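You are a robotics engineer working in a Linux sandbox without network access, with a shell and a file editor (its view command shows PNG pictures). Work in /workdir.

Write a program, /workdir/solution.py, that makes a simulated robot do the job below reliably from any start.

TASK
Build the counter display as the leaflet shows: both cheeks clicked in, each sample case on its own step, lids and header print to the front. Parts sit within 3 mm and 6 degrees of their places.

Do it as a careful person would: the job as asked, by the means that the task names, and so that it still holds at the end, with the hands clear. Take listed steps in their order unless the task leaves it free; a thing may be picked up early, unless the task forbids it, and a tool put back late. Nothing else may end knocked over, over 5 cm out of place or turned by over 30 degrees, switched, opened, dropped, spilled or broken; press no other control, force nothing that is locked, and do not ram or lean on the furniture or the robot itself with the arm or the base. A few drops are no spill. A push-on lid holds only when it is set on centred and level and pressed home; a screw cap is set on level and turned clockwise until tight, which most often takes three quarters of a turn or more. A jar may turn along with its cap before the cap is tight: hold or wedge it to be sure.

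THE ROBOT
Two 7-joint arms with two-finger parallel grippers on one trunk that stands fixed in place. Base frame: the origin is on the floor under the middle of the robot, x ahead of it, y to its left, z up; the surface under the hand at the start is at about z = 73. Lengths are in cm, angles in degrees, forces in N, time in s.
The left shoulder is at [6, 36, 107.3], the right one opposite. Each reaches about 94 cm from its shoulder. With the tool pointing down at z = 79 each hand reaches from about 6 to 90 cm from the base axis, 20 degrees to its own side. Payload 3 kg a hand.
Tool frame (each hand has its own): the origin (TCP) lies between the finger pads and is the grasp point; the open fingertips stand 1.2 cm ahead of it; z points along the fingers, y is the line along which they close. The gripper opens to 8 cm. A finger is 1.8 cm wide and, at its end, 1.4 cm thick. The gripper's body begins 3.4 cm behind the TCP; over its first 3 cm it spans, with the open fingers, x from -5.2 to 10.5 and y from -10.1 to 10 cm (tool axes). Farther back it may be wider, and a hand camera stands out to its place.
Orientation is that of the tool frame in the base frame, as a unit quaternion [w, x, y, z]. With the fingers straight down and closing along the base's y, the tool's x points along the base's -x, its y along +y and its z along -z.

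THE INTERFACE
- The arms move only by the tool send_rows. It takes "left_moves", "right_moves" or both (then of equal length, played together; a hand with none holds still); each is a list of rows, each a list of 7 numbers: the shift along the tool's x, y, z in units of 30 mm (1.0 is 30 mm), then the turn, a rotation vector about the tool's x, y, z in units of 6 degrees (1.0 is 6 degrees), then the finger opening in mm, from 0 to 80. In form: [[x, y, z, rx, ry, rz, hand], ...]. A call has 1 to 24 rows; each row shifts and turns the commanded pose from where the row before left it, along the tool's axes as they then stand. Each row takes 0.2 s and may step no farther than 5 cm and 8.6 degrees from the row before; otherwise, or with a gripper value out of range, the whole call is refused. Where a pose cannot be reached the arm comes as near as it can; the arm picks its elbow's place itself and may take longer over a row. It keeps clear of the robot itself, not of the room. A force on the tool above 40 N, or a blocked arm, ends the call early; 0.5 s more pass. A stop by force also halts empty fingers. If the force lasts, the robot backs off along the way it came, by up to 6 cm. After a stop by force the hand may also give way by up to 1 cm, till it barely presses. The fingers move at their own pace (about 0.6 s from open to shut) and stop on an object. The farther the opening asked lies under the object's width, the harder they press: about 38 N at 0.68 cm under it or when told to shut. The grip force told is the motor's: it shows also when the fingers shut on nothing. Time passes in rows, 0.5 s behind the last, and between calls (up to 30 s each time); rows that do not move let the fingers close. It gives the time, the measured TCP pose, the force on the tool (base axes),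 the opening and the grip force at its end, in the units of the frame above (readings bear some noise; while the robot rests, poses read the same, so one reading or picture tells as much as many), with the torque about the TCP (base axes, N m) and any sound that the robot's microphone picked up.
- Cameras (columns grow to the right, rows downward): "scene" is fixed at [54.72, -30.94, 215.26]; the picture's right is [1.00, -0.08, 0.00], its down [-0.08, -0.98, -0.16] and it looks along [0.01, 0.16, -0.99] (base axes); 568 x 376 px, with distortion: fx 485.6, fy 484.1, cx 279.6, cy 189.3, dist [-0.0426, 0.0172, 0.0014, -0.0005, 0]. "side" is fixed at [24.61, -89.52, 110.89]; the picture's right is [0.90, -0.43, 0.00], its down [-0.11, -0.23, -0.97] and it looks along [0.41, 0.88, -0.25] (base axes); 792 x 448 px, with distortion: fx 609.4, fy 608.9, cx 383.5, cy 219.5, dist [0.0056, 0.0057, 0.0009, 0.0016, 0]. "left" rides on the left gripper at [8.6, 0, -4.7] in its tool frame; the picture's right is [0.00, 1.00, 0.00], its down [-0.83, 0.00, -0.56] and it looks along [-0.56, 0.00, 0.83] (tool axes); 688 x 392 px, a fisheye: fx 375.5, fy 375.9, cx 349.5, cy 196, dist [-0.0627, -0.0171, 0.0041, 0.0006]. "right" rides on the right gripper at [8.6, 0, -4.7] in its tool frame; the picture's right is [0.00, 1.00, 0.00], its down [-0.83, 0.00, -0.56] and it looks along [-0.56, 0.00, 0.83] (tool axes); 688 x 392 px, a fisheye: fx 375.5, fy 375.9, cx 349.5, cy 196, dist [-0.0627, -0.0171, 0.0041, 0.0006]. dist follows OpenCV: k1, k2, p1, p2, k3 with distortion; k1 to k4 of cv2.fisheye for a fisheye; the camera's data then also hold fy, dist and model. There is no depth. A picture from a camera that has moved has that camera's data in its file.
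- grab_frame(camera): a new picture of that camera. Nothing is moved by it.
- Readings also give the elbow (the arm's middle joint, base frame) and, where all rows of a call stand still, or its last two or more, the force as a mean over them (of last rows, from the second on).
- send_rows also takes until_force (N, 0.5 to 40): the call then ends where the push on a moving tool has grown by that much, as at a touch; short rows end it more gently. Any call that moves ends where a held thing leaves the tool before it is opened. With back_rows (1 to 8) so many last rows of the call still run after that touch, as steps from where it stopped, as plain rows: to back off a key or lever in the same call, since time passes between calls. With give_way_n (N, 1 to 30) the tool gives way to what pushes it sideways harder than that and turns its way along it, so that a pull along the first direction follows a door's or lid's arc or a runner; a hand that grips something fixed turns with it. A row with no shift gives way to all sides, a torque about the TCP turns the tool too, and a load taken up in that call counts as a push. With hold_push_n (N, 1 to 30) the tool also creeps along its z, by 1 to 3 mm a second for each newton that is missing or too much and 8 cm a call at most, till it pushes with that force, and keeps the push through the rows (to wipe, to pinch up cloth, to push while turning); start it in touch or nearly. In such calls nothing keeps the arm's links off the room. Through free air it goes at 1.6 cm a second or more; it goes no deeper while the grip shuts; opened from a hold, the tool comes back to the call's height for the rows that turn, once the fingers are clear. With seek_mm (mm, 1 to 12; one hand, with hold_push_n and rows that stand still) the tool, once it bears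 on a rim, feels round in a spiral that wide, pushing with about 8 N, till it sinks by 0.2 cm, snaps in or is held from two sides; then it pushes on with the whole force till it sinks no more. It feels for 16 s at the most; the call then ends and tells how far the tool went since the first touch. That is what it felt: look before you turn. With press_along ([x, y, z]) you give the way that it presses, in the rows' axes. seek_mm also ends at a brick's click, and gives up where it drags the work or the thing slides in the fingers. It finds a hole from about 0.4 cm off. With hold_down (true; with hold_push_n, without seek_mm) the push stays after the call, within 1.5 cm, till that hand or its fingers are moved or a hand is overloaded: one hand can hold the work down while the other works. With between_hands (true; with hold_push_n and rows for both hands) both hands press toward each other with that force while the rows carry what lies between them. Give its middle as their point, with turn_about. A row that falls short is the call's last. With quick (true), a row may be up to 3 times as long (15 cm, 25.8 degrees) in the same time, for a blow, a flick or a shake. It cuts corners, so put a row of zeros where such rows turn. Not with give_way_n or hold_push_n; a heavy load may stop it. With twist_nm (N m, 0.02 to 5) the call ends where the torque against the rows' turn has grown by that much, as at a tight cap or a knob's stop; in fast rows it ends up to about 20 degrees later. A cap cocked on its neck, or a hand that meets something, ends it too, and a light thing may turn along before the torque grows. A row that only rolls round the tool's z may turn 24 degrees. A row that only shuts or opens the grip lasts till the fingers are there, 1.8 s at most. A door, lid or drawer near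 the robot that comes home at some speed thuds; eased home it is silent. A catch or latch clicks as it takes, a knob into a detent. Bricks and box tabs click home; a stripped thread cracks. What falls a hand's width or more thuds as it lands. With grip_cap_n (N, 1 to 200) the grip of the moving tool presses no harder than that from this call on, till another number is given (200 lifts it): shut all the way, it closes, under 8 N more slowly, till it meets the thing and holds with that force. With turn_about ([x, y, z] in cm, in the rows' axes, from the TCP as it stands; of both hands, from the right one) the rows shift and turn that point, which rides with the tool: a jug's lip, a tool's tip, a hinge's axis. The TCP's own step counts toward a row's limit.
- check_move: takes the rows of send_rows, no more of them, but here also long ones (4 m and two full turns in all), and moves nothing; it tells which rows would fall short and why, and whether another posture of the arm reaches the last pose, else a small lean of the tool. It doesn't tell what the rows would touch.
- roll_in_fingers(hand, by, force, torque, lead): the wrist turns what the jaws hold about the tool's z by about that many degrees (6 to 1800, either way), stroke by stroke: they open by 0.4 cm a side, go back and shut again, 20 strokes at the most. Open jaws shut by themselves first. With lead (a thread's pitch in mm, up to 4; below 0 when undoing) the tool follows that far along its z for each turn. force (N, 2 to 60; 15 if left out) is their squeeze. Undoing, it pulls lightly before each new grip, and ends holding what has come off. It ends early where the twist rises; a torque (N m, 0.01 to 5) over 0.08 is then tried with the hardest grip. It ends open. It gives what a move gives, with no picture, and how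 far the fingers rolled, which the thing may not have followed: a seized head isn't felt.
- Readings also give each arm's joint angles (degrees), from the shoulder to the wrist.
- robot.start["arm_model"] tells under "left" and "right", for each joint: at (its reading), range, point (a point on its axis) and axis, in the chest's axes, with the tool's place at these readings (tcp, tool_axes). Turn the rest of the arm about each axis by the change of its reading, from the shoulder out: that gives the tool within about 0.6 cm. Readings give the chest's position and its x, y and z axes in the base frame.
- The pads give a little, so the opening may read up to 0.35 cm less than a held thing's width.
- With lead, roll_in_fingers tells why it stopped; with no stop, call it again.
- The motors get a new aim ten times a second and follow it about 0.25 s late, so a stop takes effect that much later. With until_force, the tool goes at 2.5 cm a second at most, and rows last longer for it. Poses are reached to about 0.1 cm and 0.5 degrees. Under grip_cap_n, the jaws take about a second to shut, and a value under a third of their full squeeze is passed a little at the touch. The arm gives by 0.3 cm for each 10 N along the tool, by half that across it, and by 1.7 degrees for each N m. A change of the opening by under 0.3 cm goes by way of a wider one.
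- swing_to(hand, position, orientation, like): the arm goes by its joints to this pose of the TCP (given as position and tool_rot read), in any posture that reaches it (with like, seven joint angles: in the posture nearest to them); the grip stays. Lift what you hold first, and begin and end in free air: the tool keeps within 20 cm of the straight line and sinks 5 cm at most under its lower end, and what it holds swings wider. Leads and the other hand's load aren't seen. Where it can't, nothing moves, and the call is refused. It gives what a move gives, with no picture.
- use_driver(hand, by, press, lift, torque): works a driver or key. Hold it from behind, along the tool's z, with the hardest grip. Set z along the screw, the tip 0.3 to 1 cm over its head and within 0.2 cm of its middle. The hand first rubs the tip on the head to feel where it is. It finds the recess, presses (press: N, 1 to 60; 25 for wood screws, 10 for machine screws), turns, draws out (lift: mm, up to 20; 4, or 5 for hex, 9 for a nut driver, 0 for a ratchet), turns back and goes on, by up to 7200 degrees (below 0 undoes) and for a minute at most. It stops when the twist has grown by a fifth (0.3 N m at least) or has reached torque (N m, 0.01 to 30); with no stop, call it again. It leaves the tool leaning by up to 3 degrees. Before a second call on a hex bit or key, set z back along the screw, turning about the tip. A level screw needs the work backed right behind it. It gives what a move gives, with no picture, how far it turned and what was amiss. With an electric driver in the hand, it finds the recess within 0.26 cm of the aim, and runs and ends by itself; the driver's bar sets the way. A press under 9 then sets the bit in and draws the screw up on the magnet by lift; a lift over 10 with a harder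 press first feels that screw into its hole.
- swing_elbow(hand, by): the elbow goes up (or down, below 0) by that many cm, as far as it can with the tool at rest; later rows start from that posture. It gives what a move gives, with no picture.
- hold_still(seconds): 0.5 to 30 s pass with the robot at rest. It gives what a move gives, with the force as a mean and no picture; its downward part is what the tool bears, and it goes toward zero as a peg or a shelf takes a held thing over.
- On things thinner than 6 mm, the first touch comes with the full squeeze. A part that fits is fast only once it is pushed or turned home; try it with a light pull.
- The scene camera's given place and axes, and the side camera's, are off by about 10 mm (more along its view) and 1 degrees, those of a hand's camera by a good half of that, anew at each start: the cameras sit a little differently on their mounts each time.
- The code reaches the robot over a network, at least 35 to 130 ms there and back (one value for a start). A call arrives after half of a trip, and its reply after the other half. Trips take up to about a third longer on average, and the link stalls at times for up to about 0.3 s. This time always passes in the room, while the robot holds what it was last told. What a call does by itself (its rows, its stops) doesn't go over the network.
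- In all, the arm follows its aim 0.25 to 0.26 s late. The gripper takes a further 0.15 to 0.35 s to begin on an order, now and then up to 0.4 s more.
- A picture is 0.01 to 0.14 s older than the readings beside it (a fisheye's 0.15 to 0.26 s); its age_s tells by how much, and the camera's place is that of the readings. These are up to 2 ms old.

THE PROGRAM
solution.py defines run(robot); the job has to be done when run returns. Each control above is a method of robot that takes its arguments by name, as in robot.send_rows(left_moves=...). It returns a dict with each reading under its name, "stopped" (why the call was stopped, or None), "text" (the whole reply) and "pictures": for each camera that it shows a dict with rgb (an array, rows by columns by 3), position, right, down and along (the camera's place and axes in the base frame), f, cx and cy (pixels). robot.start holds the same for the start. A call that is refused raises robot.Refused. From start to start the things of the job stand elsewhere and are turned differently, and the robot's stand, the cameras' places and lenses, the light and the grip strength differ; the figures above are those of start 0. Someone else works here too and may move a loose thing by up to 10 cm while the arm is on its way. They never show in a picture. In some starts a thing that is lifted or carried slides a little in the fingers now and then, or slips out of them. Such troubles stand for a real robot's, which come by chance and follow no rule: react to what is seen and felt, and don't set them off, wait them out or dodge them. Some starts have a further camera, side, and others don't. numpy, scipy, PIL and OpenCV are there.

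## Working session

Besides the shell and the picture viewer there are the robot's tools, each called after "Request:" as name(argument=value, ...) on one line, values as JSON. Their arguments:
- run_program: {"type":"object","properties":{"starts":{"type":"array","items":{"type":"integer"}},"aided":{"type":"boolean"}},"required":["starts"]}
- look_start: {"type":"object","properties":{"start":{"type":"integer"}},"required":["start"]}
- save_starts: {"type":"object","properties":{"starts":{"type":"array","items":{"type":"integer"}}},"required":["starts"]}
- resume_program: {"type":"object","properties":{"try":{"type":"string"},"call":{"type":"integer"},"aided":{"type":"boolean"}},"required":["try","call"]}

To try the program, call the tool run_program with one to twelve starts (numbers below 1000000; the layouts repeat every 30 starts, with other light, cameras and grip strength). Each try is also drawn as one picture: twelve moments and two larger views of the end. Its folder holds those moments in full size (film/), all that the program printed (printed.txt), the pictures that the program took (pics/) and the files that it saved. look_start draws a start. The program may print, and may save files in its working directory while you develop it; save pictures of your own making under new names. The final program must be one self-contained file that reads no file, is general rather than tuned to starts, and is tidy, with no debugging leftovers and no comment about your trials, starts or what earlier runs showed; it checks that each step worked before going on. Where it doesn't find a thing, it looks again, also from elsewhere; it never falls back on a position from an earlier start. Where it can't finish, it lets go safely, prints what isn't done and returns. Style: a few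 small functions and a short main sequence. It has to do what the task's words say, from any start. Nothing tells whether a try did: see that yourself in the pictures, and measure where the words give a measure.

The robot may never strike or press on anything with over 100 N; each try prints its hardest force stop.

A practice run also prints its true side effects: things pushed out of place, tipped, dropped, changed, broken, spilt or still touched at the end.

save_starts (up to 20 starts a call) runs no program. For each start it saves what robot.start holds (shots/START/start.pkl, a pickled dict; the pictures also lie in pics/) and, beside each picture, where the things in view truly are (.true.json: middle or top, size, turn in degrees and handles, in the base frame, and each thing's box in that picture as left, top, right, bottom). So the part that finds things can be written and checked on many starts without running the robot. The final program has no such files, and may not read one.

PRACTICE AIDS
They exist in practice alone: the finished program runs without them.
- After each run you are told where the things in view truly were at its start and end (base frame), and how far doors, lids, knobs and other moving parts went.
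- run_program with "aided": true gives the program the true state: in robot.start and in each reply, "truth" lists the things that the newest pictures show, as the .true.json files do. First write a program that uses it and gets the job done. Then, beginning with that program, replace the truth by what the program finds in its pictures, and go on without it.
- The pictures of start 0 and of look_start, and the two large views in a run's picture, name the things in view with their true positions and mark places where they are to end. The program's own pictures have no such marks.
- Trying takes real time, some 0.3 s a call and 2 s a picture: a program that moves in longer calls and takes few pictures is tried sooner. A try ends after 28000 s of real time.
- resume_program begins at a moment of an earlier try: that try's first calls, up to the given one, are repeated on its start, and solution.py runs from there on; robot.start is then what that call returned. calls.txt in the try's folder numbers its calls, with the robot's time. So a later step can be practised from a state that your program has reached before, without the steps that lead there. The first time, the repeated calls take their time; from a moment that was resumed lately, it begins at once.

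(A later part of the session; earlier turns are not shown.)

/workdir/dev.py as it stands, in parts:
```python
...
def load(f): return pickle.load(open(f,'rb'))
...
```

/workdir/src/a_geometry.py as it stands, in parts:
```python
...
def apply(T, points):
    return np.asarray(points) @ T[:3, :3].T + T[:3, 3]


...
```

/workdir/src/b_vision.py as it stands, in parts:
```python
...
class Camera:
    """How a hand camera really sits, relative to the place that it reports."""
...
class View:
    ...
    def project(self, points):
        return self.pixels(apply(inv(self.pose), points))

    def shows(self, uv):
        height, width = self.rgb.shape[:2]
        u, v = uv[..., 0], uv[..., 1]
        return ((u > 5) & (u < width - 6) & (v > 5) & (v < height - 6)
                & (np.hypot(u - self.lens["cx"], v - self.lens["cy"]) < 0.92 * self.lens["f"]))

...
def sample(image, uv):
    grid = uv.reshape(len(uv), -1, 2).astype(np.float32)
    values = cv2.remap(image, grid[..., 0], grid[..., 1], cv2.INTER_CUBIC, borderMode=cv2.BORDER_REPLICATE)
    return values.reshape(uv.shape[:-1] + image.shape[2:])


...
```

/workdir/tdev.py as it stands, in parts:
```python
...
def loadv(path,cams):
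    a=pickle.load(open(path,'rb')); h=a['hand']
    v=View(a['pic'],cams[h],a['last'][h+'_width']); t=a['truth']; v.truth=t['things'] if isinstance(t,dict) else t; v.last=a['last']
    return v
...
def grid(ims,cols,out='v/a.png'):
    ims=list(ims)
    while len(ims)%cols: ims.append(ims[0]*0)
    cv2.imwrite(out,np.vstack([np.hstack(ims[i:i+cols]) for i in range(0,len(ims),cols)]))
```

```bash
cd /workdir; ls; ls runs; cat src/a_geometry.py; cat src/b_vision.py
```

```text
P4.pkl
cal006.pkl
dev.py
exp1.py
exp2.py
geo.py
lib0.py
main.py
mont.py
pics
runs
shots
solution.py
src
start0
t1.py
tdev.py
v
vis.py
003_start4
004_start4
005_start4
006_start15
006_start16
006_start2
006_start22
006_start23
006_start7
"""Builds the counter display: two cheeks, five lips, five sample cases, the header card.

Lengths are in cm, angles in degrees, poses are 4x4 matrices.  Every part has its origin in the
middle of its bottom face, x toward the back of the display, y to the left and z up.  Parts are
found by fitting their outlines to the pictures of the hand cameras.
"""
import itertools
import math

import cv2
import numpy as np
from numpy.linalg import inv, norm
from scipy.spatial.transform import Rotation


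class Trouble(Exception):
    """A step did not work."""


# ---------------------------------------------------------------- poses

def pose(xyz=(0, 0, 0), rot=(0, 0, 0)):
    T = np.eye(4)
    T[:3, :3] = Rotation.from_rotvec(rot, degrees=True).as_matrix()
    T[:3, 3] = xyz
    return T


def six(T):
    """Shift and rotation vector of a pose."""
    return np.r_[T[:3, 3], Rotation.from_matrix(T[:3, :3]).as_rotvec(degrees=True)]


def apply(T, points):
    return np.asarray(points) @ T[:3, :3].T + T[:3, 3]


def up(T, height):
    return pose((0, 0, height)) @ T


def heading(T):
    return math.degrees(math.atan2(-T[0, 1], T[1, 1]))


def upright(T):
    return pose(T[:3, 3], (0, 0, heading(T)))


def tool(xyz, yaw=0, lean=0):
    """A hand pointing down, its camera facing yaw, its wrist leaning to the camera's side."""
    return pose(xyz, (0, 0, yaw)) @ pose(rot=(0, 180 - lean, 0))


def between(A, B, share):
    d = six(inv(A) @ B) * share
    return A @ pose(d[:3], d[3:])


# ---------------------------------------------------------------- shapes

def prism(profile, y0, y1):
    """Bounding planes of a convex, counter-clockwise (x, z) profile drawn out along y."""
    a = np.array(profile, float)
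    side = np.roll(a, -1, 0) - a
    nx, nz = (np.c_[side[:, 1], -side[:, 0]] / norm(side, axis=1)[:, None]).T
    return np.vstack([np.c_[nx, 0 * nx, nz, nx * a[:, 0] + nz * a[:, 1]],
                      [0, 1, 0, max(y0, y1)], [0, -1, 0, -min(y0, y1)]])


def box(x0, x1, y0, y1, z0, z1):
    return prism([(x0, z0), (x1, z0), (x1, z1), (x0, z1)], y0, y1)


def cloud(x0, x1, y0, y1, z0, z1, gap=1.0):
    """Points on the surface of a box."""
    axes = [np.linspace(a, b, math.ceil(abs(b - a) / gap) + 1) for a, b in ((x0, x1), (y0, y1), (z0, z1))]
    return np.array([p for p in itertools.product(*axes) if any(v in (a[0], a[-1]) for v, a in zip(p, axes))])


class Shape:
    """Convex solids, and points with directions along the edges that show in pictures."""

    def __init__(self, solids, edges, gap=0.4):
        self.solids = np.array(solids)
        points, ways = [], []
        for a, b in np.array(edges, float):
            length = norm(b - a)
            marks = np.linspace(0.4, length - 0.4, int((length - 0.8) / gap) + 1) if length > 1 else [length / 2]
            points += [a + (b - a) * m / length for m in marks]
            ways += [(b - a) / length] * len(marks)
        self.points, self.ways = np.array(points), np.array(ways)


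def slab(profile, half, extra=()):
    edges = []
    for (x0, z0), (x1, z1) in zip(profile, profile[1:] + profile[:1]):
        edges += [((x0, -half, z0), (x0, half, z0))] + [((x0, y, z0), (x1, y, z1)) for y in (-half, half)]
    return Shape([prism(profile, -half, half), *extra], edges)


def plate(thickness, length, height):
    x = thickness / 2
    return slab([(-x, 0), (x, 0), (x, height), (-x, height)], length / 2)


def cheek_shape(side):
    rails = [box(x - 0.5, x + 0.5, -side * 0.4, -side * 0.8, x / 2 + 6.3, x / 2 + 9.3) for x in range(-10, 10, 4)]
    rails.append(box(9.5, 10.5, -side * 0.4, -side * 0.8, 9.3, 14.8))
    return slab([(-10.63, 0), (10.63, 0), (10.63, 15.8), (-10.63, 5.57)], 0.4, rails)


def foot_shape():
    xs, zs = (-10.6, -6.6, -2.6, 1.4, 5.4, 10.6), (1.8, 3.8, 5.8, 7.8, 9.8)
    solids = [box(-11.6, 11.6, -8.8, 8.8, 0, 0.6)] + [box(x, 10.6, -6.55, 6.55, 0, z) for x, z in zip(xs, zs)]
    edges = [((x, -6.55, z), (x, 6.55, z)) for i, z in enumerate(zs) for x in xs[i:i + 2]][1:]
    for s in (1, -1):
        solids += [box(-11.6, 11.6, s * 7.65, s * 8.8, 0, 1.8), box(*sorted((s * 10.78, s * 11.6)), -8.8, 8.8, 0, 1.8)]
        edges += [((s * 11.58, -8.8, 1.8), (s * 11.58, 8.8, 1.8)), ((-11.6, s * 8.8, 1.8), (11.6, s * 8.8, 1.8)),
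                  ((-10.78, s * 7.65, 1.8), (10.78, s * 7.65, 1.8))]
        edges += [((xs[i], s * 6.55, z), (xs[i + 1], s * 6.55, z)) for i, z in enumerate(zs)]
        edges += [((x, s * 6.55, z - 2), (x, s * 6.55, z)) for x, z in zip(xs[1:], zs[1:])]
    return Shape(solids, edges)


FOOT, LIP, CASE, HEADER = foot_shape(), plate(0.3, 13.1, 3.8), plate(2.5, 12.4, 7.95), plate(0.3, 13.1, 15.2)


class Part:
    """A thing with a pose of its own, or one given relative to the part that it sits in."""

    def __init__(self, name, shape, local=None):
        self.name, self.shape, self.local, self.base = name, shape, local, None

    @property
    def pose(self):
        return self.local if self.base is None else self.base.pose @ self.local

    def put(self, T, base=None):
        self.base, self.local = base, T if base is None else inv(base.pose) @ T


def hidden(eye, points, solids):
    """Which points lie behind one of the solids, seen from the eye."""
    way = eye - points
    start = points + way * (0.06 / norm(way, axis=1))[:, None]
    room = solids[:, :, 3:] - 0.002 - solids[:, :, :3] @ start.T
    rate = solids[:, :, :3] @ way.T
    t = room / np.where(abs(rate) < 1e-9, 1e-9, rate)
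    return (np.where(rate <= -1e-9, t, 0).max(1).clip(0) < np.where(rate > -1e-9, t, 1).min(1).clip(None, 1)).any(0)


def distance(points, parts):
    """About how near the points come to the parts; below 0 where they lie inside one."""
    nearest = np.inf
    for part in parts:
        solids, local = part.shape.solids, apply(inv(part.pose), points)
        nearest = min(nearest, (solids[:, :, :3] @ local.T - solids[:, :, 3:]).max(1).min())
    return nearest


# ---------------------------------------------------------------- pictures

MOUNT = pose((8.6, 0, -4.7), (0, -34.2, 0)) @ pose(rot=(0, 0, 90))     # hand camera in the tool frame


class Camera:
    """How a hand camera really sits, relative to the place that it reports."""

    def __init__(self):
        self.local = np.eye(4)


class View:
    """A picture of a hand camera."""

    def __init__(self, picture, camera, width):
        self.lens, self.camera = picture, camera
        self.rgb = picture["rgb"].astype(np.float32)
        axes = np.array([picture["right"], picture["down"], picture["along"]]).T
        self.reported = pose(picture["position"], Rotation.from_matrix(axes).as_rotvec(degrees=True))
        self.tool = self.reported @ inv(MOUNT)
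        self.fingers = np.array([box(-x, x, s * (width / 2 - 0.15), s * (width / 2 + y), z0, z1) for s in (1, -1)
                                 for x, y, z0, z1 in ((1.2, 1.7, -1.3, 1.5), (1.4, 2.9, -5, -0.5))])

    @property
    def pose(self):
        return self.reported @ self.camera.local

    def pixels(self, points):
        """Pixel places of points given in the camera's frame."""
        lens, k = self.lens, self.lens["dist"]
        r = np.hypot(points[..., 0], points[..., 1]) + 1e-9
        a = np.minimum(np.arctan2(r, points[..., 2]), 1.5)
        a2 = a * a
        scale = a * (1 + a2 * (k[0] + a2 * (k[1] + a2 * (k[2] + a2 * k[3])))) / r
        return np.stack([lens["f"] * points[..., 0] * scale + lens["cx"],
                         lens["fy"] * points[..., 1] * scale + lens["cy"]], -1)

    def project(self, points):
        return self.pixels(apply(inv(self.pose), points))

    def shows(self, uv):
        height, width = self.rgb.shape[:2]
        u, v = uv[..., 0], uv[..., 1]
        return ((u > 5) & (u < width - 6) & (v > 5) & (v < height - 6)
                & (np.hypot(u - self.lens["cx"], v - self.lens["cy"]) < 0.92 * self.lens["f"]))

    def sees(self, points, parts):
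        """Which of these points are in the picture and not behind the fingers or the parts."""
        seen = self.shows(self.project(points))
        for T, solids in [(self.tool, self.fingers)] + [(p.pose, p.shape.solids) for p in parts]:
            back = inv(T)
            seen[seen] = ~hidden(apply(back, self.pose[:3, 3]), apply(back, points[seen]), solids)
        return seen

    def outline(self, shape, T, parts):
        """The visible edge points of a shape: own coordinates, pixels, normals in the picture."""
        seen = self.sees(apply(T, shape.points), parts)
        points, ways = shape.points[seen], shape.ways[seen]
        uv = self.project(apply(T, points))
        run = self.project(apply(T, points + 0.02 * ways)) - uv
        length = norm(run, axis=1)
        keep = length > 0.04
        return points[keep], uv[keep], run[keep, ::-1] * (-1, 1) / length[keep, None]


def sample(image, uv):
    grid = uv.reshape(len(uv), -1, 2).astype(np.float32)
    values = cv2.remap(image, grid[..., 0], grid[..., 1], cv2.INTER_CUBIC, borderMode=cv2.BORDER_REPLICATE)
    return values.reshape(uv.shape[:-1] + image.shape[2:])


def edge_profiles(view, uv, normals, reach):
    """Edge strength across each outline point, and the offsets at which it is taken."""
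    across = np.arange(-reach - 1.5, reach + 1.6, 0.5)
    along = normals[:, ::-1] * (1, -1)
    grid = (uv[:, None, None] + across[:, None, None] * normals[:, None, None]
            + np.arange(-3, 4)[:, None] * along[:, None, None])
    colour = sample(view.rgb, grid).mean(2)
    return norm(colour[:, 4:] - colour[:, :-4], axis=2) / 12 ** 0.5, across[2:-2]


def nearest_edges(view, uv, normals, reach):
    """For each outline point the offset of the likeliest edge, and a weight (0 for none)."""
    strength, offsets = edge_profiles(view, uv, normals, reach)
    a, b, c, offsets = strength[:, :-2], strength[:, 1:-1], strength[:, 2:], offsets[1:-1]
    score = np.where((b >= a) & (b > c) & (b > 1.5), np.minimum(b, 12) ** 0.5 * np.exp(-(offsets / reach) ** 2), 0)
    best = np.arange(len(uv)), score.argmax(1)
    a, b, c = a[best], b[best], c[best]
    found = score[best] > 0
    return (found * (offsets[best[1]] + 0.25 * (a - c) / np.minimum(a - 2 * b + c, -1e-6)),
            found * np.minimum(b / 6, 1))


def match_edges(views, parts, free, reach):
    """Pairs the outline points of the parts that depend on a free pose with edges in the views."""
    matches = []
    for view, part in itertools.product(views, parts):
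        if part in free or part.base in free:
            points, uv, normals = view.outline(part.shape, part.pose, parts)
            if len(points):
                offsets, weights = nearest_edges(view, uv, normals, reach)
                matches.append((view, part, points, uv + offsets[:, None] * normals, normals, weights))
    return matches


def fit(views, parts, free, reaches=(6, 4, 2.5, 2)):
    """Moves the free parts and cameras, each with six sigmas of its own, onto the pictures' edges."""
    columns = {thing: slice(6 * i, 6 * i + 6) for i, thing in enumerate(free)}
    first = {thing: thing.local for thing in free}
    prior = np.concatenate([np.array(sigmas, float) for sigmas in free.values()]) ** -2.0
    change = np.zeros(len(prior))

    def slopes(points, gradient):
        return np.c_[gradient, np.radians(np.cross(points, gradient))]

    for reach in reaches:
        matches = match_edges(views, parts, free, reach)
        for _ in range(4):
            normal, pull = np.diag(prior), prior * change
            for view, part, points, targets, normals, weights in matches:
                M = inv(view.pose) @ part.pose
                seen = apply(M, points)
                across = ((view.pixels(seen + np.eye(4, 3)[:, None] * 1e-3) - targets) * normals).sum(2)
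                miss, gradient = across[3], (across[:3] - across[3]).T / 1e-3
                J = np.zeros((len(points), len(prior)))
                if view.camera in free:
                    J[:, columns[view.camera]] = -slopes(seen, gradient)
                if part in free:
                    J[:, columns[part]] = slopes(points, gradient @ M[:3, :3])
                if part.base in free:
                    J[:, columns[part.base]] = slopes(apply(part.local, points), gradient @ (M @ inv(part.local))[:3, :3])
                weighted = J.T * weights / (1 + (4 * miss / reach) ** 2) / 4
                normal += weighted @ J
                pull += weighted @ miss
            change -= np.linalg.solve(normal, pull)
            for thing, column in columns.items():
                thing.local = first[thing] @ pose(change[column][:3], change[column][3:])


def support(views, parts, part):
    """The share of a part's visible outline that lies on edges in the pictures."""
    hits = [np.zeros(10)]
    for view in views:
        _, uv, normals = view.outline(part.shape, part.pose, parts)
        if len(uv):
            offsets, weights = nearest_edges(view, uv, normals, 2)
            hits.append((abs(offsets) < 1.3) * np.minimum(2 * weights, 1))
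    return float(np.concatenate(hits).mean())


def edge_maps(view, slack):
    """For eight directions, how clear an edge lies within slack pixels of each pixel."""
    smooth = cv2.GaussianBlur(np.sqrt(view.rgb + 5), (0, 0), 1)
    gx, gy = (cv2.Sobel(smooth, cv2.CV_32F, *d) / 8 for d in ((1, 0), (0, 1)))
    maps = []
    for angle in np.arange(8) * np.pi / 8:
        c, s = math.cos(angle), math.sin(angle)
        edge = (norm(gx * c + gy * s, axis=2) - 1.5 * norm(gx * s - gy * c, axis=2)).clip(0, 0.3) / 0.3
        edge = cv2.GaussianBlur(cv2.dilate(edge, np.ones((slack, slack))), (0, 0), 0.3 * slack + 0.5)
        maps.append(edge - 0.7 * cv2.blur(edge, (8 * slack + 9,) * 2))
    return np.array(maps)


def search(views, parts, part, spans, steps, slack):
    """Puts a part at that pose on a grid around its present one whose outline is best seen."""
    axes = [np.arange(-(span // step), span // step + 1) * step if span else [0] for span, step in zip(spans, steps)]
    shifts = np.array(list(itertools.product(*axes[:3])), float)
    middle = part.shape.points.mean(0)
    turns = [pose(middle) @ pose(rot=rot) @ pose(-middle) for rot in itertools.product(*axes[3:])]
    scores = np.zeros((len(turns), len(shifts)))
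    for view in views:
        maps = edge_maps(view, slack)
        seen = np.flatnonzero(~hidden(apply(inv(part.pose), view.pose[:3, 3]), part.shape.points, part.shape.solids)
                              & view.sees(apply(part.pose, part.shape.points), parts))
        seen = seen[::len(seen) // 120 + 1]
        M = inv(view.pose) @ part.pose
        for score, turn in zip(scores, turns):
            points = apply(M @ turn, part.shape.points[seen])
            run = view.pixels(apply(M @ turn, part.shape.points[seen] + 0.02 * part.shape.ways[seen])) - view.pixels(points)
            direction = np.rint(np.arctan2(run[:, 0], -run[:, 1]) * 8 / np.pi).astype(int) % 8
            uv = view.pixels((points + (shifts @ M[:3, :3].T)[:, None]).astype(np.float32))
            shown = view.shows(uv)
            u, v = np.moveaxis(np.rint(uv * shown[..., None]).astype(int), -1, 0)
            score += (maps[direction, v, u] * shown).sum(1)
    turn, shift = np.unravel_index(scores.argmax(), scores.shape)
    part.local = part.local @ pose(shifts[shift]) @ turns[turn]
```

```bash
cd /workdir; cat tdev.py; cat t1.py; cat exp2.py; cat mont.py
```

```text
import pickle,time,sys,glob,os
for f in ('a_geometry','b_vision'): exec(open(f'/workdir/src/{f}.py').read())
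np.set_printoptions(precision=2,suppress=True,linewidth=170)
def loadv(path,cams):
    a=pickle.load(open(path,'rb')); h=a['hand']
    v=View(a['pic'],cams[h],a['last'][h+'_width']); t=a['truth']; v.truth=t['things'] if isinstance(t,dict) else t; v.last=a['last']
    return v
def draw(view,parts,show=None,sc=1.4,gam=0.6,rot=True):
    im=(255*(view.rgb[:,:,::-1]/255.)**gam).astype(np.uint8)
    im=cv2.resize(im,None,fx=sc,fy=sc,interpolation=cv2.INTER_CUBIC)
    for p in show or parts:
        _,uv,_=view.outline(p.shape,p.pose,parts)
        for u in uv: cv2.circle(im,tuple(int(round(x*16)) for x in (u+.5)*sc-.5),12,(255,0,255),-1,cv2.LINE_AA,4)
    return im[::-1,::-1].copy() if rot else im
def grid(ims,cols,out='v/a.png'):
    ims=list(ims)
    while len(ims)%cols: ims.append(ims[0]*0)
    cv2.imwrite(out,np.vstack([np.hstack(ims[i:i+cols]) for i in range(0,len(ims),cols)]))
from tdev import *
res={}
for s in (7,22,23,16,15,2):
    cams={'left':Camera(),'right':Camera()}; R=f'runs/006_start{s}/'
    ov=[loadv(R+h+'_over.pkl',cams) for h in cams]
    F=np.array([t for v in ov for t in v.truth if 'left cheek' in t['name']][0]['centre'])+[1,-14.3,-7.8]
    foot=Part('foot',FOOT,pose((62,0,74.2))); t0=time.process_time()
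    search(ov,[],foot,(20,20,0,0,0,24),(1,1,1,1,1,4),5); a=six(foot.pose)-np.r_[F,0,0,0]
    t1=time.process_time()
    ch=[Part('c',cheek_shape(k),foot.pose@pose((-1,k*14.5,0))) for k in (1,-1)]
    parts=[foot]+ch
    MS=(0.6,0.6,0.6,0.7,0.7,0.7)
    V=[loadv(R+h+'_cal%d.pkl'%i,cams) for h in cams for i in range(5)]
    for h,c in cams.items():
        for p in parts: p.first=p.local
        free={c:MS,foot:(2,2,.5,.01,.01,3)}
        free.update({p:(2,2,.5,1,.01,3) for p in ch})
        fit([v for v in ov+V if v.camera is c],parts,free,(14,12,9,6,4,3,2,2))
        print(s,h,six(c.local),'foot',six(foot.pose)-np.r_[F,0,0,0],'cheeks',six(ch[0].pose)[[0,1,2,3,5]]-np.r_[F,0,0],six(ch[1].pose)[[0,1,2,3,5]]-np.r_[F,0,0])
    free={c:MS for c in cams.values()}; free[foot]=(2,2,.5,.01,.01,3); free.update({p:(2,2,.5,1,.01,3) for p in ch})
    fit(V+ov,parts,free,(3,2,2))
    print('   joint',six(cams['left'].local),six(cams['right'].local),six(foot.pose)-np.r_[F,0,0,0],'coarse',a[[0,1,5]],np.round([support([v],parts,foot) for v in V],2),'%.1f %.1f'%(t1-t0,time.process_time()-t1))
    res[s]=dict(cams={h:c.local for h,c in cams.items()},parts=[p.local for p in parts])
pickle.dump(res,open('cal006.pkl','wb'))
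import numpy as np, math, pickle
from scipy.spatial.transform import Rotation
inv=np.linalg.inv
def pose(xyz=(0, 0, 0), rot=(0, 0, 0)):
    T = np.eye(4)
    T[:3, :3] = Rotation.from_rotvec(np.radians(rot)).as_matrix()
    T[:3, 3] = xyz
    return T
def vec(T): return np.r_[T[:3,3],np.degrees(Rotation.from_matrix(T[:3,:3]).as_rotvec())]
def tool(xyz,yaw=0,lean=0):
    return pose(xyz,(0,0,yaw))@pose(rot=(0,180-lean,0))
def up(T,d): return pose((0,0,d))@T
class Arm:
    def __init__(s,robot,name):
        s.robot=robot;s.name=name;s.opening=80;s.read(robot.start);s.aim=s.at.copy()
    def read(s,r):
        s.r=r;q=r[s.name+'_tool_rot']; s.at=pose(r[s.name+'_position']); s.at[:3,:3]=Rotation.from_quat(q[1:]+q[:1]).as_matrix()
    def go(s,*path,opening=None,step=4.0,rest=0,tag='',**k):
        if opening is not None: s.opening=opening
        rows=[]
        for T in path:
            d=vec(inv(s.aim)@T); n=max(1,math.ceil(np.linalg.norm(d[:3])/step),math.ceil(np.linalg.norm(d[3:])/8))
            for i in range(n):
                rows.append([*(pose(rot=d[3:]*i/n)[:3,:3].T@d[:3]/n/3),*(d[3:]/n/6),s.opening])
            s.aim=T
        rows+=[[0,0,0,0,0,0,s.opening]]*rest
        rows=[[float(x) for x in r] for r in rows]
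        for i in range(0,len(rows),24):
            s.read(s.robot.send_rows(**{s.name+'_moves':rows[i:i+24]},**k))
            if s.r['stopped']: break
        h=s.name;r=s.r
        e=np.r_[s.at[:3,3]-s.aim[:3,3],vec(s.at@inv(s.aim))[3:]]
        extra=[l for l in r['text'].split('\n') if not l.startswith(('left_','right_','chest','t:','left joints','right joints'))]
        if extra: print(h[0],tag,np.round(s.at[:3,3],2),'e',np.round(e,2).tolist(),'F',r[h+'_ft_force'],r[h+'_ft_torque'],'w',r[h+'_width'],r[h+'_grip_force'],'t',r['t'],extra or '')
        if r['stopped'] or 'out of reach' in r['text']: s.aim=s.at.copy()
        return r
    def snap(s,name):
        s.read(s.robot.hold_still(seconds=0.5))
        r=s.robot.grab_frame(camera=s.name)
        pickle.dump(dict(pic=r['pictures'][s.name],last={k:v for k,v in s.r.items() if k!='pictures'},truth=r.get('truth'),hand=s.name),open(name+'.pkl','wb'))
        return r.get('truth')
    def look(s,target,dist,yaw,lean):
        T=tool((0,0,0),yaw,lean)
        T[:3,3]=np.array(target)-T[:3,:3]@(np.array([8.6,0,-4.7])+dist*np.array([-0.562,0,0.827]))
        return s.go(T,tag='look')
def tr(r,name):
    t=r.get('truth') if isinstance(r,dict) and 'stopped' in r else r
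    if isinstance(t,dict): t=t.get('things',t)
    return [x for x in t if name in x['name']]
def show(r,name): print('    truth',[(x['name'],x['centre'],x['yaw'],x['tilt']) for x in tr(r,name)])

def run(robot):
    L,R=Arm(robot,'left'),Arm(robot,'right')
    T=tr(robot.start,'')
    F=np.array(tr(robot.start,'left cheek')[0]['centre'])+[1,-14.3,0]; F[2]=74.2
    for A,s in ((L,1),(R,-1)): A.go(tool((48,s*22,114),0,-8))
    for A,s in ((L,1),(R,-1)): A.snap(A.name+'_over')
    for A,B,s in ((L,R,1),(R,L,-1)):
        B.go(tool((45,-s*42,110)))
        for i,(t,d,yaw,lean) in enumerate([((-3,0,4),30,s*30,10),((-3,0,4),27,0,-15),((0,0,4),30,-s*50,28),((-2,0,4),27,-s*90,0),((-4,s*6,4),28,-s*90,-20)]):
            A.look(F+t,d,yaw,lean); A.snap(A.name+'_cal%d'%i)
        if s==1:
            A.look(F+(-3,27,4),28,-30,0); A.snap('lips0')
            A.go(tool(F+(-5.3,30,20),-90)); A.snap('lips1')
        else:
            A.look(F+(-3,-28,6),28,20,-15); A.snap('cases0')
            for c in sorted(tr(robot.start,'case'),key=lambda c:c['centre'][0]):
                yaw=(c['yaw']+180)%180-90
                A.look(np.array(c['centre'])+[-1.25,0,1.5],18,yaw,0); A.snap('face_'+c['name'].split()[0])
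            A.go(tool(F+(-2.3,-30,17),90)); A.snap('cases1')
import sys,pickle,cv2,numpy as np
# usage: mont.py out cols scale flags files...
out,cols,sc,flags=sys.argv[1],int(sys.argv[2]),float(sys.argv[3]),sys.argv[4]
ims=[]
for f in sys.argv[5:]:
    if f.endswith('.pkl'): im=pickle.load(open(f,'rb'))['pic']['rgb'][:,:,::-1].copy()
    else: im=cv2.imread(f)
    if 'r' in flags: im=im[::-1,::-1].copy()
    if 'g' in flags: im=(255*(im/255.)**0.55).astype(np.uint8)
    im=cv2.resize(im,None,fx=sc,fy=sc,interpolation=cv2.INTER_CUBIC)
    if ims and im.shape!=ims[0].shape: im=cv2.resize(im,ims[0].shape[1::-1])
    cv2.putText(im,f.split('/')[-1],(5,15),0,0.5,(0,255,255),1)
    ims.append(im)
while len(ims)%cols: ims.append(ims[0]*0)
cv2.imwrite(out,np.vstack([np.hstack(ims[i:i+cols]) for i in range(0,len(ims),cols)]))
```

View /workdir/start0/pics/000_scene.png

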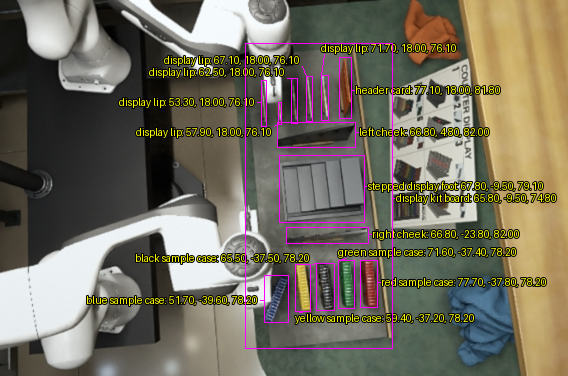

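View /workdir/start0/pics/000_side.png

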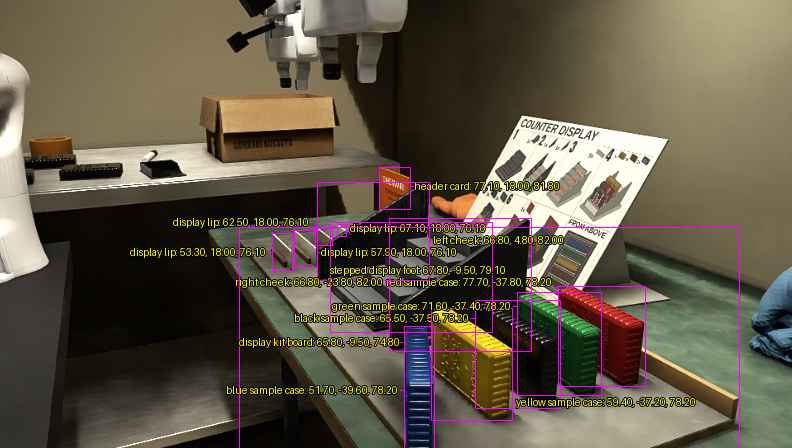

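```bash
cd /workdir; R=runs/006_start7; python mont.py v/a.png 3 0.9 rg $R/left_over.pkl $R/right_over.pkl $R/left_cal0.pkl $R/left_cal1.pkl $R/left_cal2.pkl $R/left_cal3.pkl $R/left_cal4.pkl $R/lips0.pkl $R/lips1.pkl $R/cases0.pkl $R/cases1.pkl $R/face_red.pkl; cat $R/printed.txt | head -30; python -c "
import pickle
a=pickle.load(open('$R/lips0.pkl','rb'))
t=a['truth']; t=t['things'] if isinstance(t,dict) else t
for x in t: print(x)
print(a['last'].keys())
print(a['last']['text'])
"
```

```text
l look [ 66.8  -10.26  97.01] e [-1.21, -0.76, 0.08, 0.88, -3.51, 4.05] F [-0.8, -0.1, -0.5] [-0.01, 0.03, -0.01] w 8.0 0.1 t 13.2 ['left hand out of reach, approached as far as the arm can: row 5 (row 5: the arm is stretched; short by 1.4 cm and 5.0 degrees)']
{'name': 'display lip', 'centre': [58.3, 18.0, 76.1], 'size': [13.1, 0.3, 3.8], 'yaw': -90.0, 'tilt': 0, 'foot_top_z': [74.2, 78.0]}
{'name': 'display lip', 'centre': [62.9, 18.0, 76.1], 'size': [13.1, 0.3, 3.8], 'yaw': -90.0, 'tilt': 0, 'foot_top_z': [74.2, 78.0]}
{'name': 'display lip', 'centre': [67.5, 18.0, 76.1], 'size': [13.1, 0.3, 3.8], 'yaw': -90.0, 'tilt': 0, 'foot_top_z': [74.2, 78.0]}
{'name': 'display lip', 'centre': [72.1, 18.0, 76.1], 'size': [13.1, 0.3, 3.8], 'yaw': -90.0, 'tilt': 0, 'foot_top_z': [74.2, 78.0]}
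{'name': 'display lip', 'centre': [76.7, 18.0, 76.1], 'size': [13.1, 0.3, 3.8], 'yaw': -90.0, 'tilt': 0, 'foot_top_z': [74.2, 78.0]}
{'name': 'black sample case', 'centre': [70.5, -37.5, 78.2], 'size': [12.5, 2.5, 8.0], 'yaw': -88.0, 'tilt': 0, 'foot_top_z': [74.2, 82.2]}
{'name': 'red sample case', 'centre': [82.7, -37.8, 78.2], 'size': [12.5, 2.5, 8.0], 'yaw': -92.0, 'tilt': 0, 'foot_top_z': [74.2, 82.2]}
{'name': 'yellow sample case', 'centre': [65.3, -38.8, 78.2], 'size': [12.5, 2.5, 8.0], 'yaw': 95.0, 'tilt': 0, 'foot_top_z': [74.2, 82.2]}
{'name': 'green sample case', 'centre': [76.6, -37.4, 78.2], 'size': [12.5, 2.5, 8.0], 'yaw': -92.0, 'tilt': 0, 'foot_top_z': [74.2, 82.2]}
{'name': 'blue sample case', 'centre': [57.7, -36.3, 78.2], 'size': [12.5, 2.5, 8.0], 'yaw': -76.0, 'tilt': 0, 'foot_top_z': [74.2, 82.2]}
{'name': 'header card', 'centre': [82.1, 18.0, 81.8], 'size': [13.1, 0.3, 15.2], 'yaw': -90.0, 'tilt': 1, 'foot_top_z': [74.2, 89.4]}
{'name': 'left cheek', 'centre': [71.8, 4.8, 82.0], 'size': [1.2, 21.3, 15.6], 'yaw': -90.0, 'tilt': 0, 'foot_top_z': [74.2, 89.8]}
{'name': 'right cheek', 'centre': [71.8, -23.8, 82.0], 'size': [1.2, 21.3, 15.6], 'yaw': -90.0, 'tilt': 0, 'foot_top_z': [74.2, 89.8]}
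{'name': 'stepped display foot', 'centre': [72.8, -9.5, 79.1], 'size': [17.6, 23.2, 9.8], 'yaw': -90.0, 'tilt': 0, 'foot_top_z': [74.2, 84.0]}
{'name': 'display kit board', 'centre': [70.8, -9.5, 74.8], 'size': [88.0, 34.0, 3.6], 'yaw': -90.0, 'tilt': 0, 'foot_top_z': [73.0, 76.6]}
dict_keys(['stopped', 'text', 't', 'left_position', 'left_tool_rot', 'left_ft_force', 'left_mean force', 'left_ft_torque', 'left_width', 'left_grip_force', 'left_joint angles', 'left_elbow', 'right_position', 'right_tool_rot', 'right_ft_force', 'right_mean force', 'right_ft_torque', 'right_width', 'right_grip_force', 'right_joint angles', 'right_elbow', 'chest position', 'chest axes', 'truth'])
t: 27.3
left_position: [63.84, 21.02, 96.62]
left_tool_rot: [-0.003, 0.26, 0.966, -0.001]
left_ft_force: [-0.4, 0.5, 0.6]
left_mean force: [-0.08, -0.01, -0.13]
left_ft_torque: [0.0, -0.04, 0.04]
left_width: 8.0
left_grip_force: 0.1
left_joint angles: [-5.8, 16.3, 21.3, 114.4, -7.5, 50.9, -10.5]
left_elbow: [22.56, 34.46, 135.45]
right_position: [44.87, -41.99, 109.8]
right_tool_rot: [-0.002, -0.001, 1.0, -0.001]
right_ft_force: [-0.5, 0.5, 0.5]
right_mean force: [0.11, -0.23, -0.02]
right_ft_torque: [0.01, 0.01, -0.02]
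right_width: 8.02
right_grip_force: 0.0
right_joint angles: [-2.2, -28.5, -5.8, 143.0, -3.2, 65.6, -6.1]
right_elbow: [-1.99, -36.75, 139.28]
chest position: [-0.02, 0.0, 107.29]
chest axes: [[1.0, 0.0, 0.0], [0.0, 1.0, 0.0], [0.0, 0.0, 1.0]]
```

View /workdir/v/a.png

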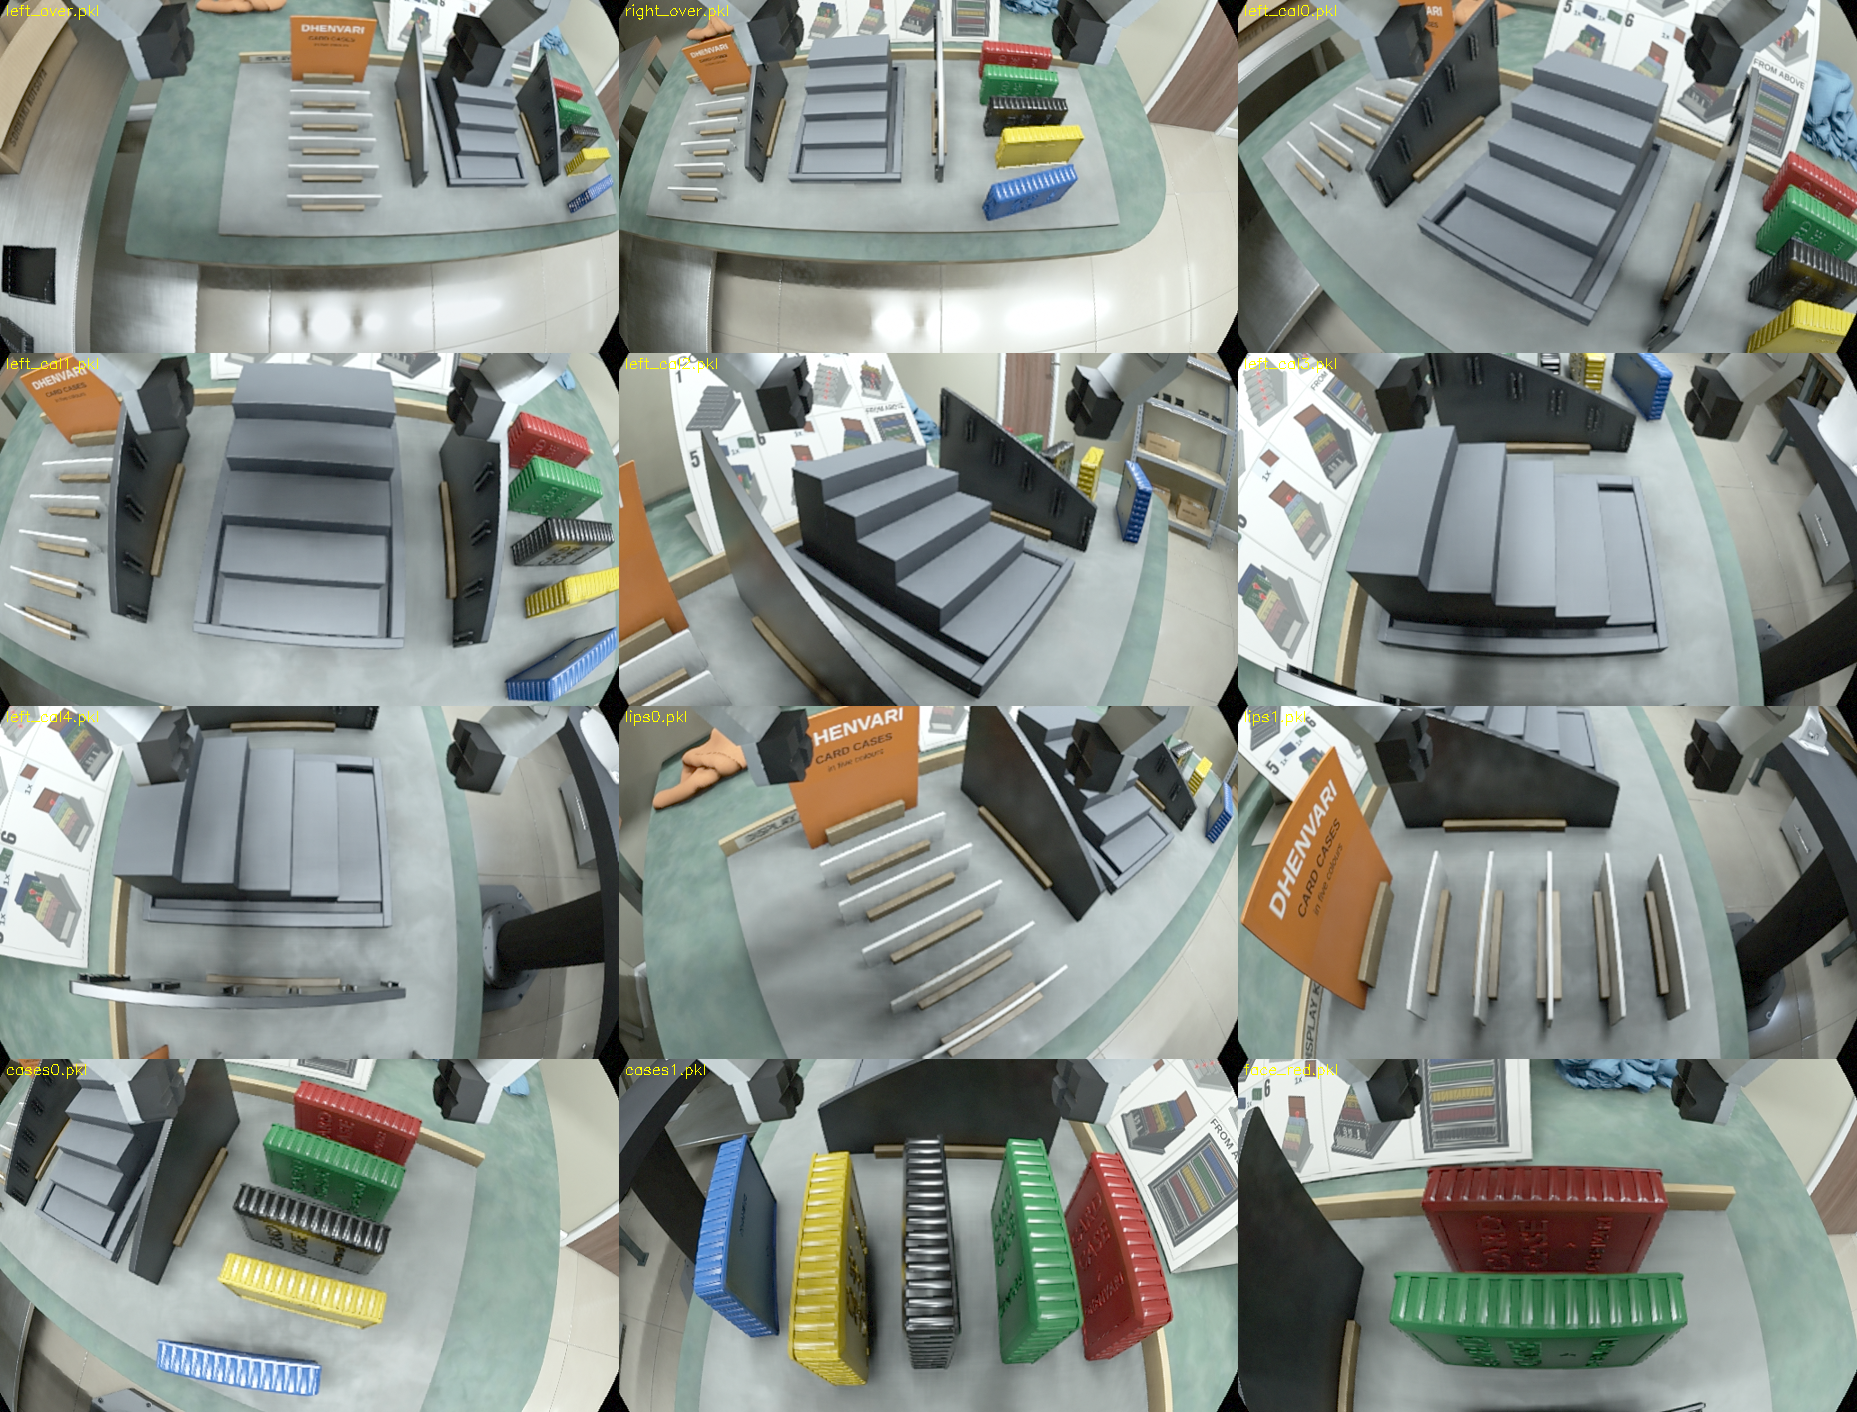

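```bash
cd /workdir; cat > t2.py <<'EOF'
from tdev import *
cal=pickle.load(open('cal006.pkl','rb'))
ims=[]
for s in (7,22,23,16,15,2):
    cams={h:Camera() for h in ('left','right')}
    for h in cams: cams[h].local=cal[s]['cams'][h]
    R=f'runs/006_start{s}/'; F=cal[s]['parts'][0]
    row=[]
    for names,y0,z in ((('right_over','cases0','cases1'),-28,7.95),(('left_over','lips0','lips1'),28,3.8)):
        for n in names:
            v=loadv(R+n+'.pkl',cams)
            X,Y=np.meshgrid(np.arange(22,-26,-.2),np.arange(y0+16,y0-16,-.2),indexing='ij')
            P=apply(F,np.stack([X,Y,0*X+z],-1))
            uv=v.project(P); im=sample(v.rgb,uv)*v.shows(uv)[...,None]
            row.append(im.clip(0,255).astype(np.uint8)[:,:,::-1])
    ims+=row
grid(ims,12)
EOF
python t2.py
```

```text
(no output)
```

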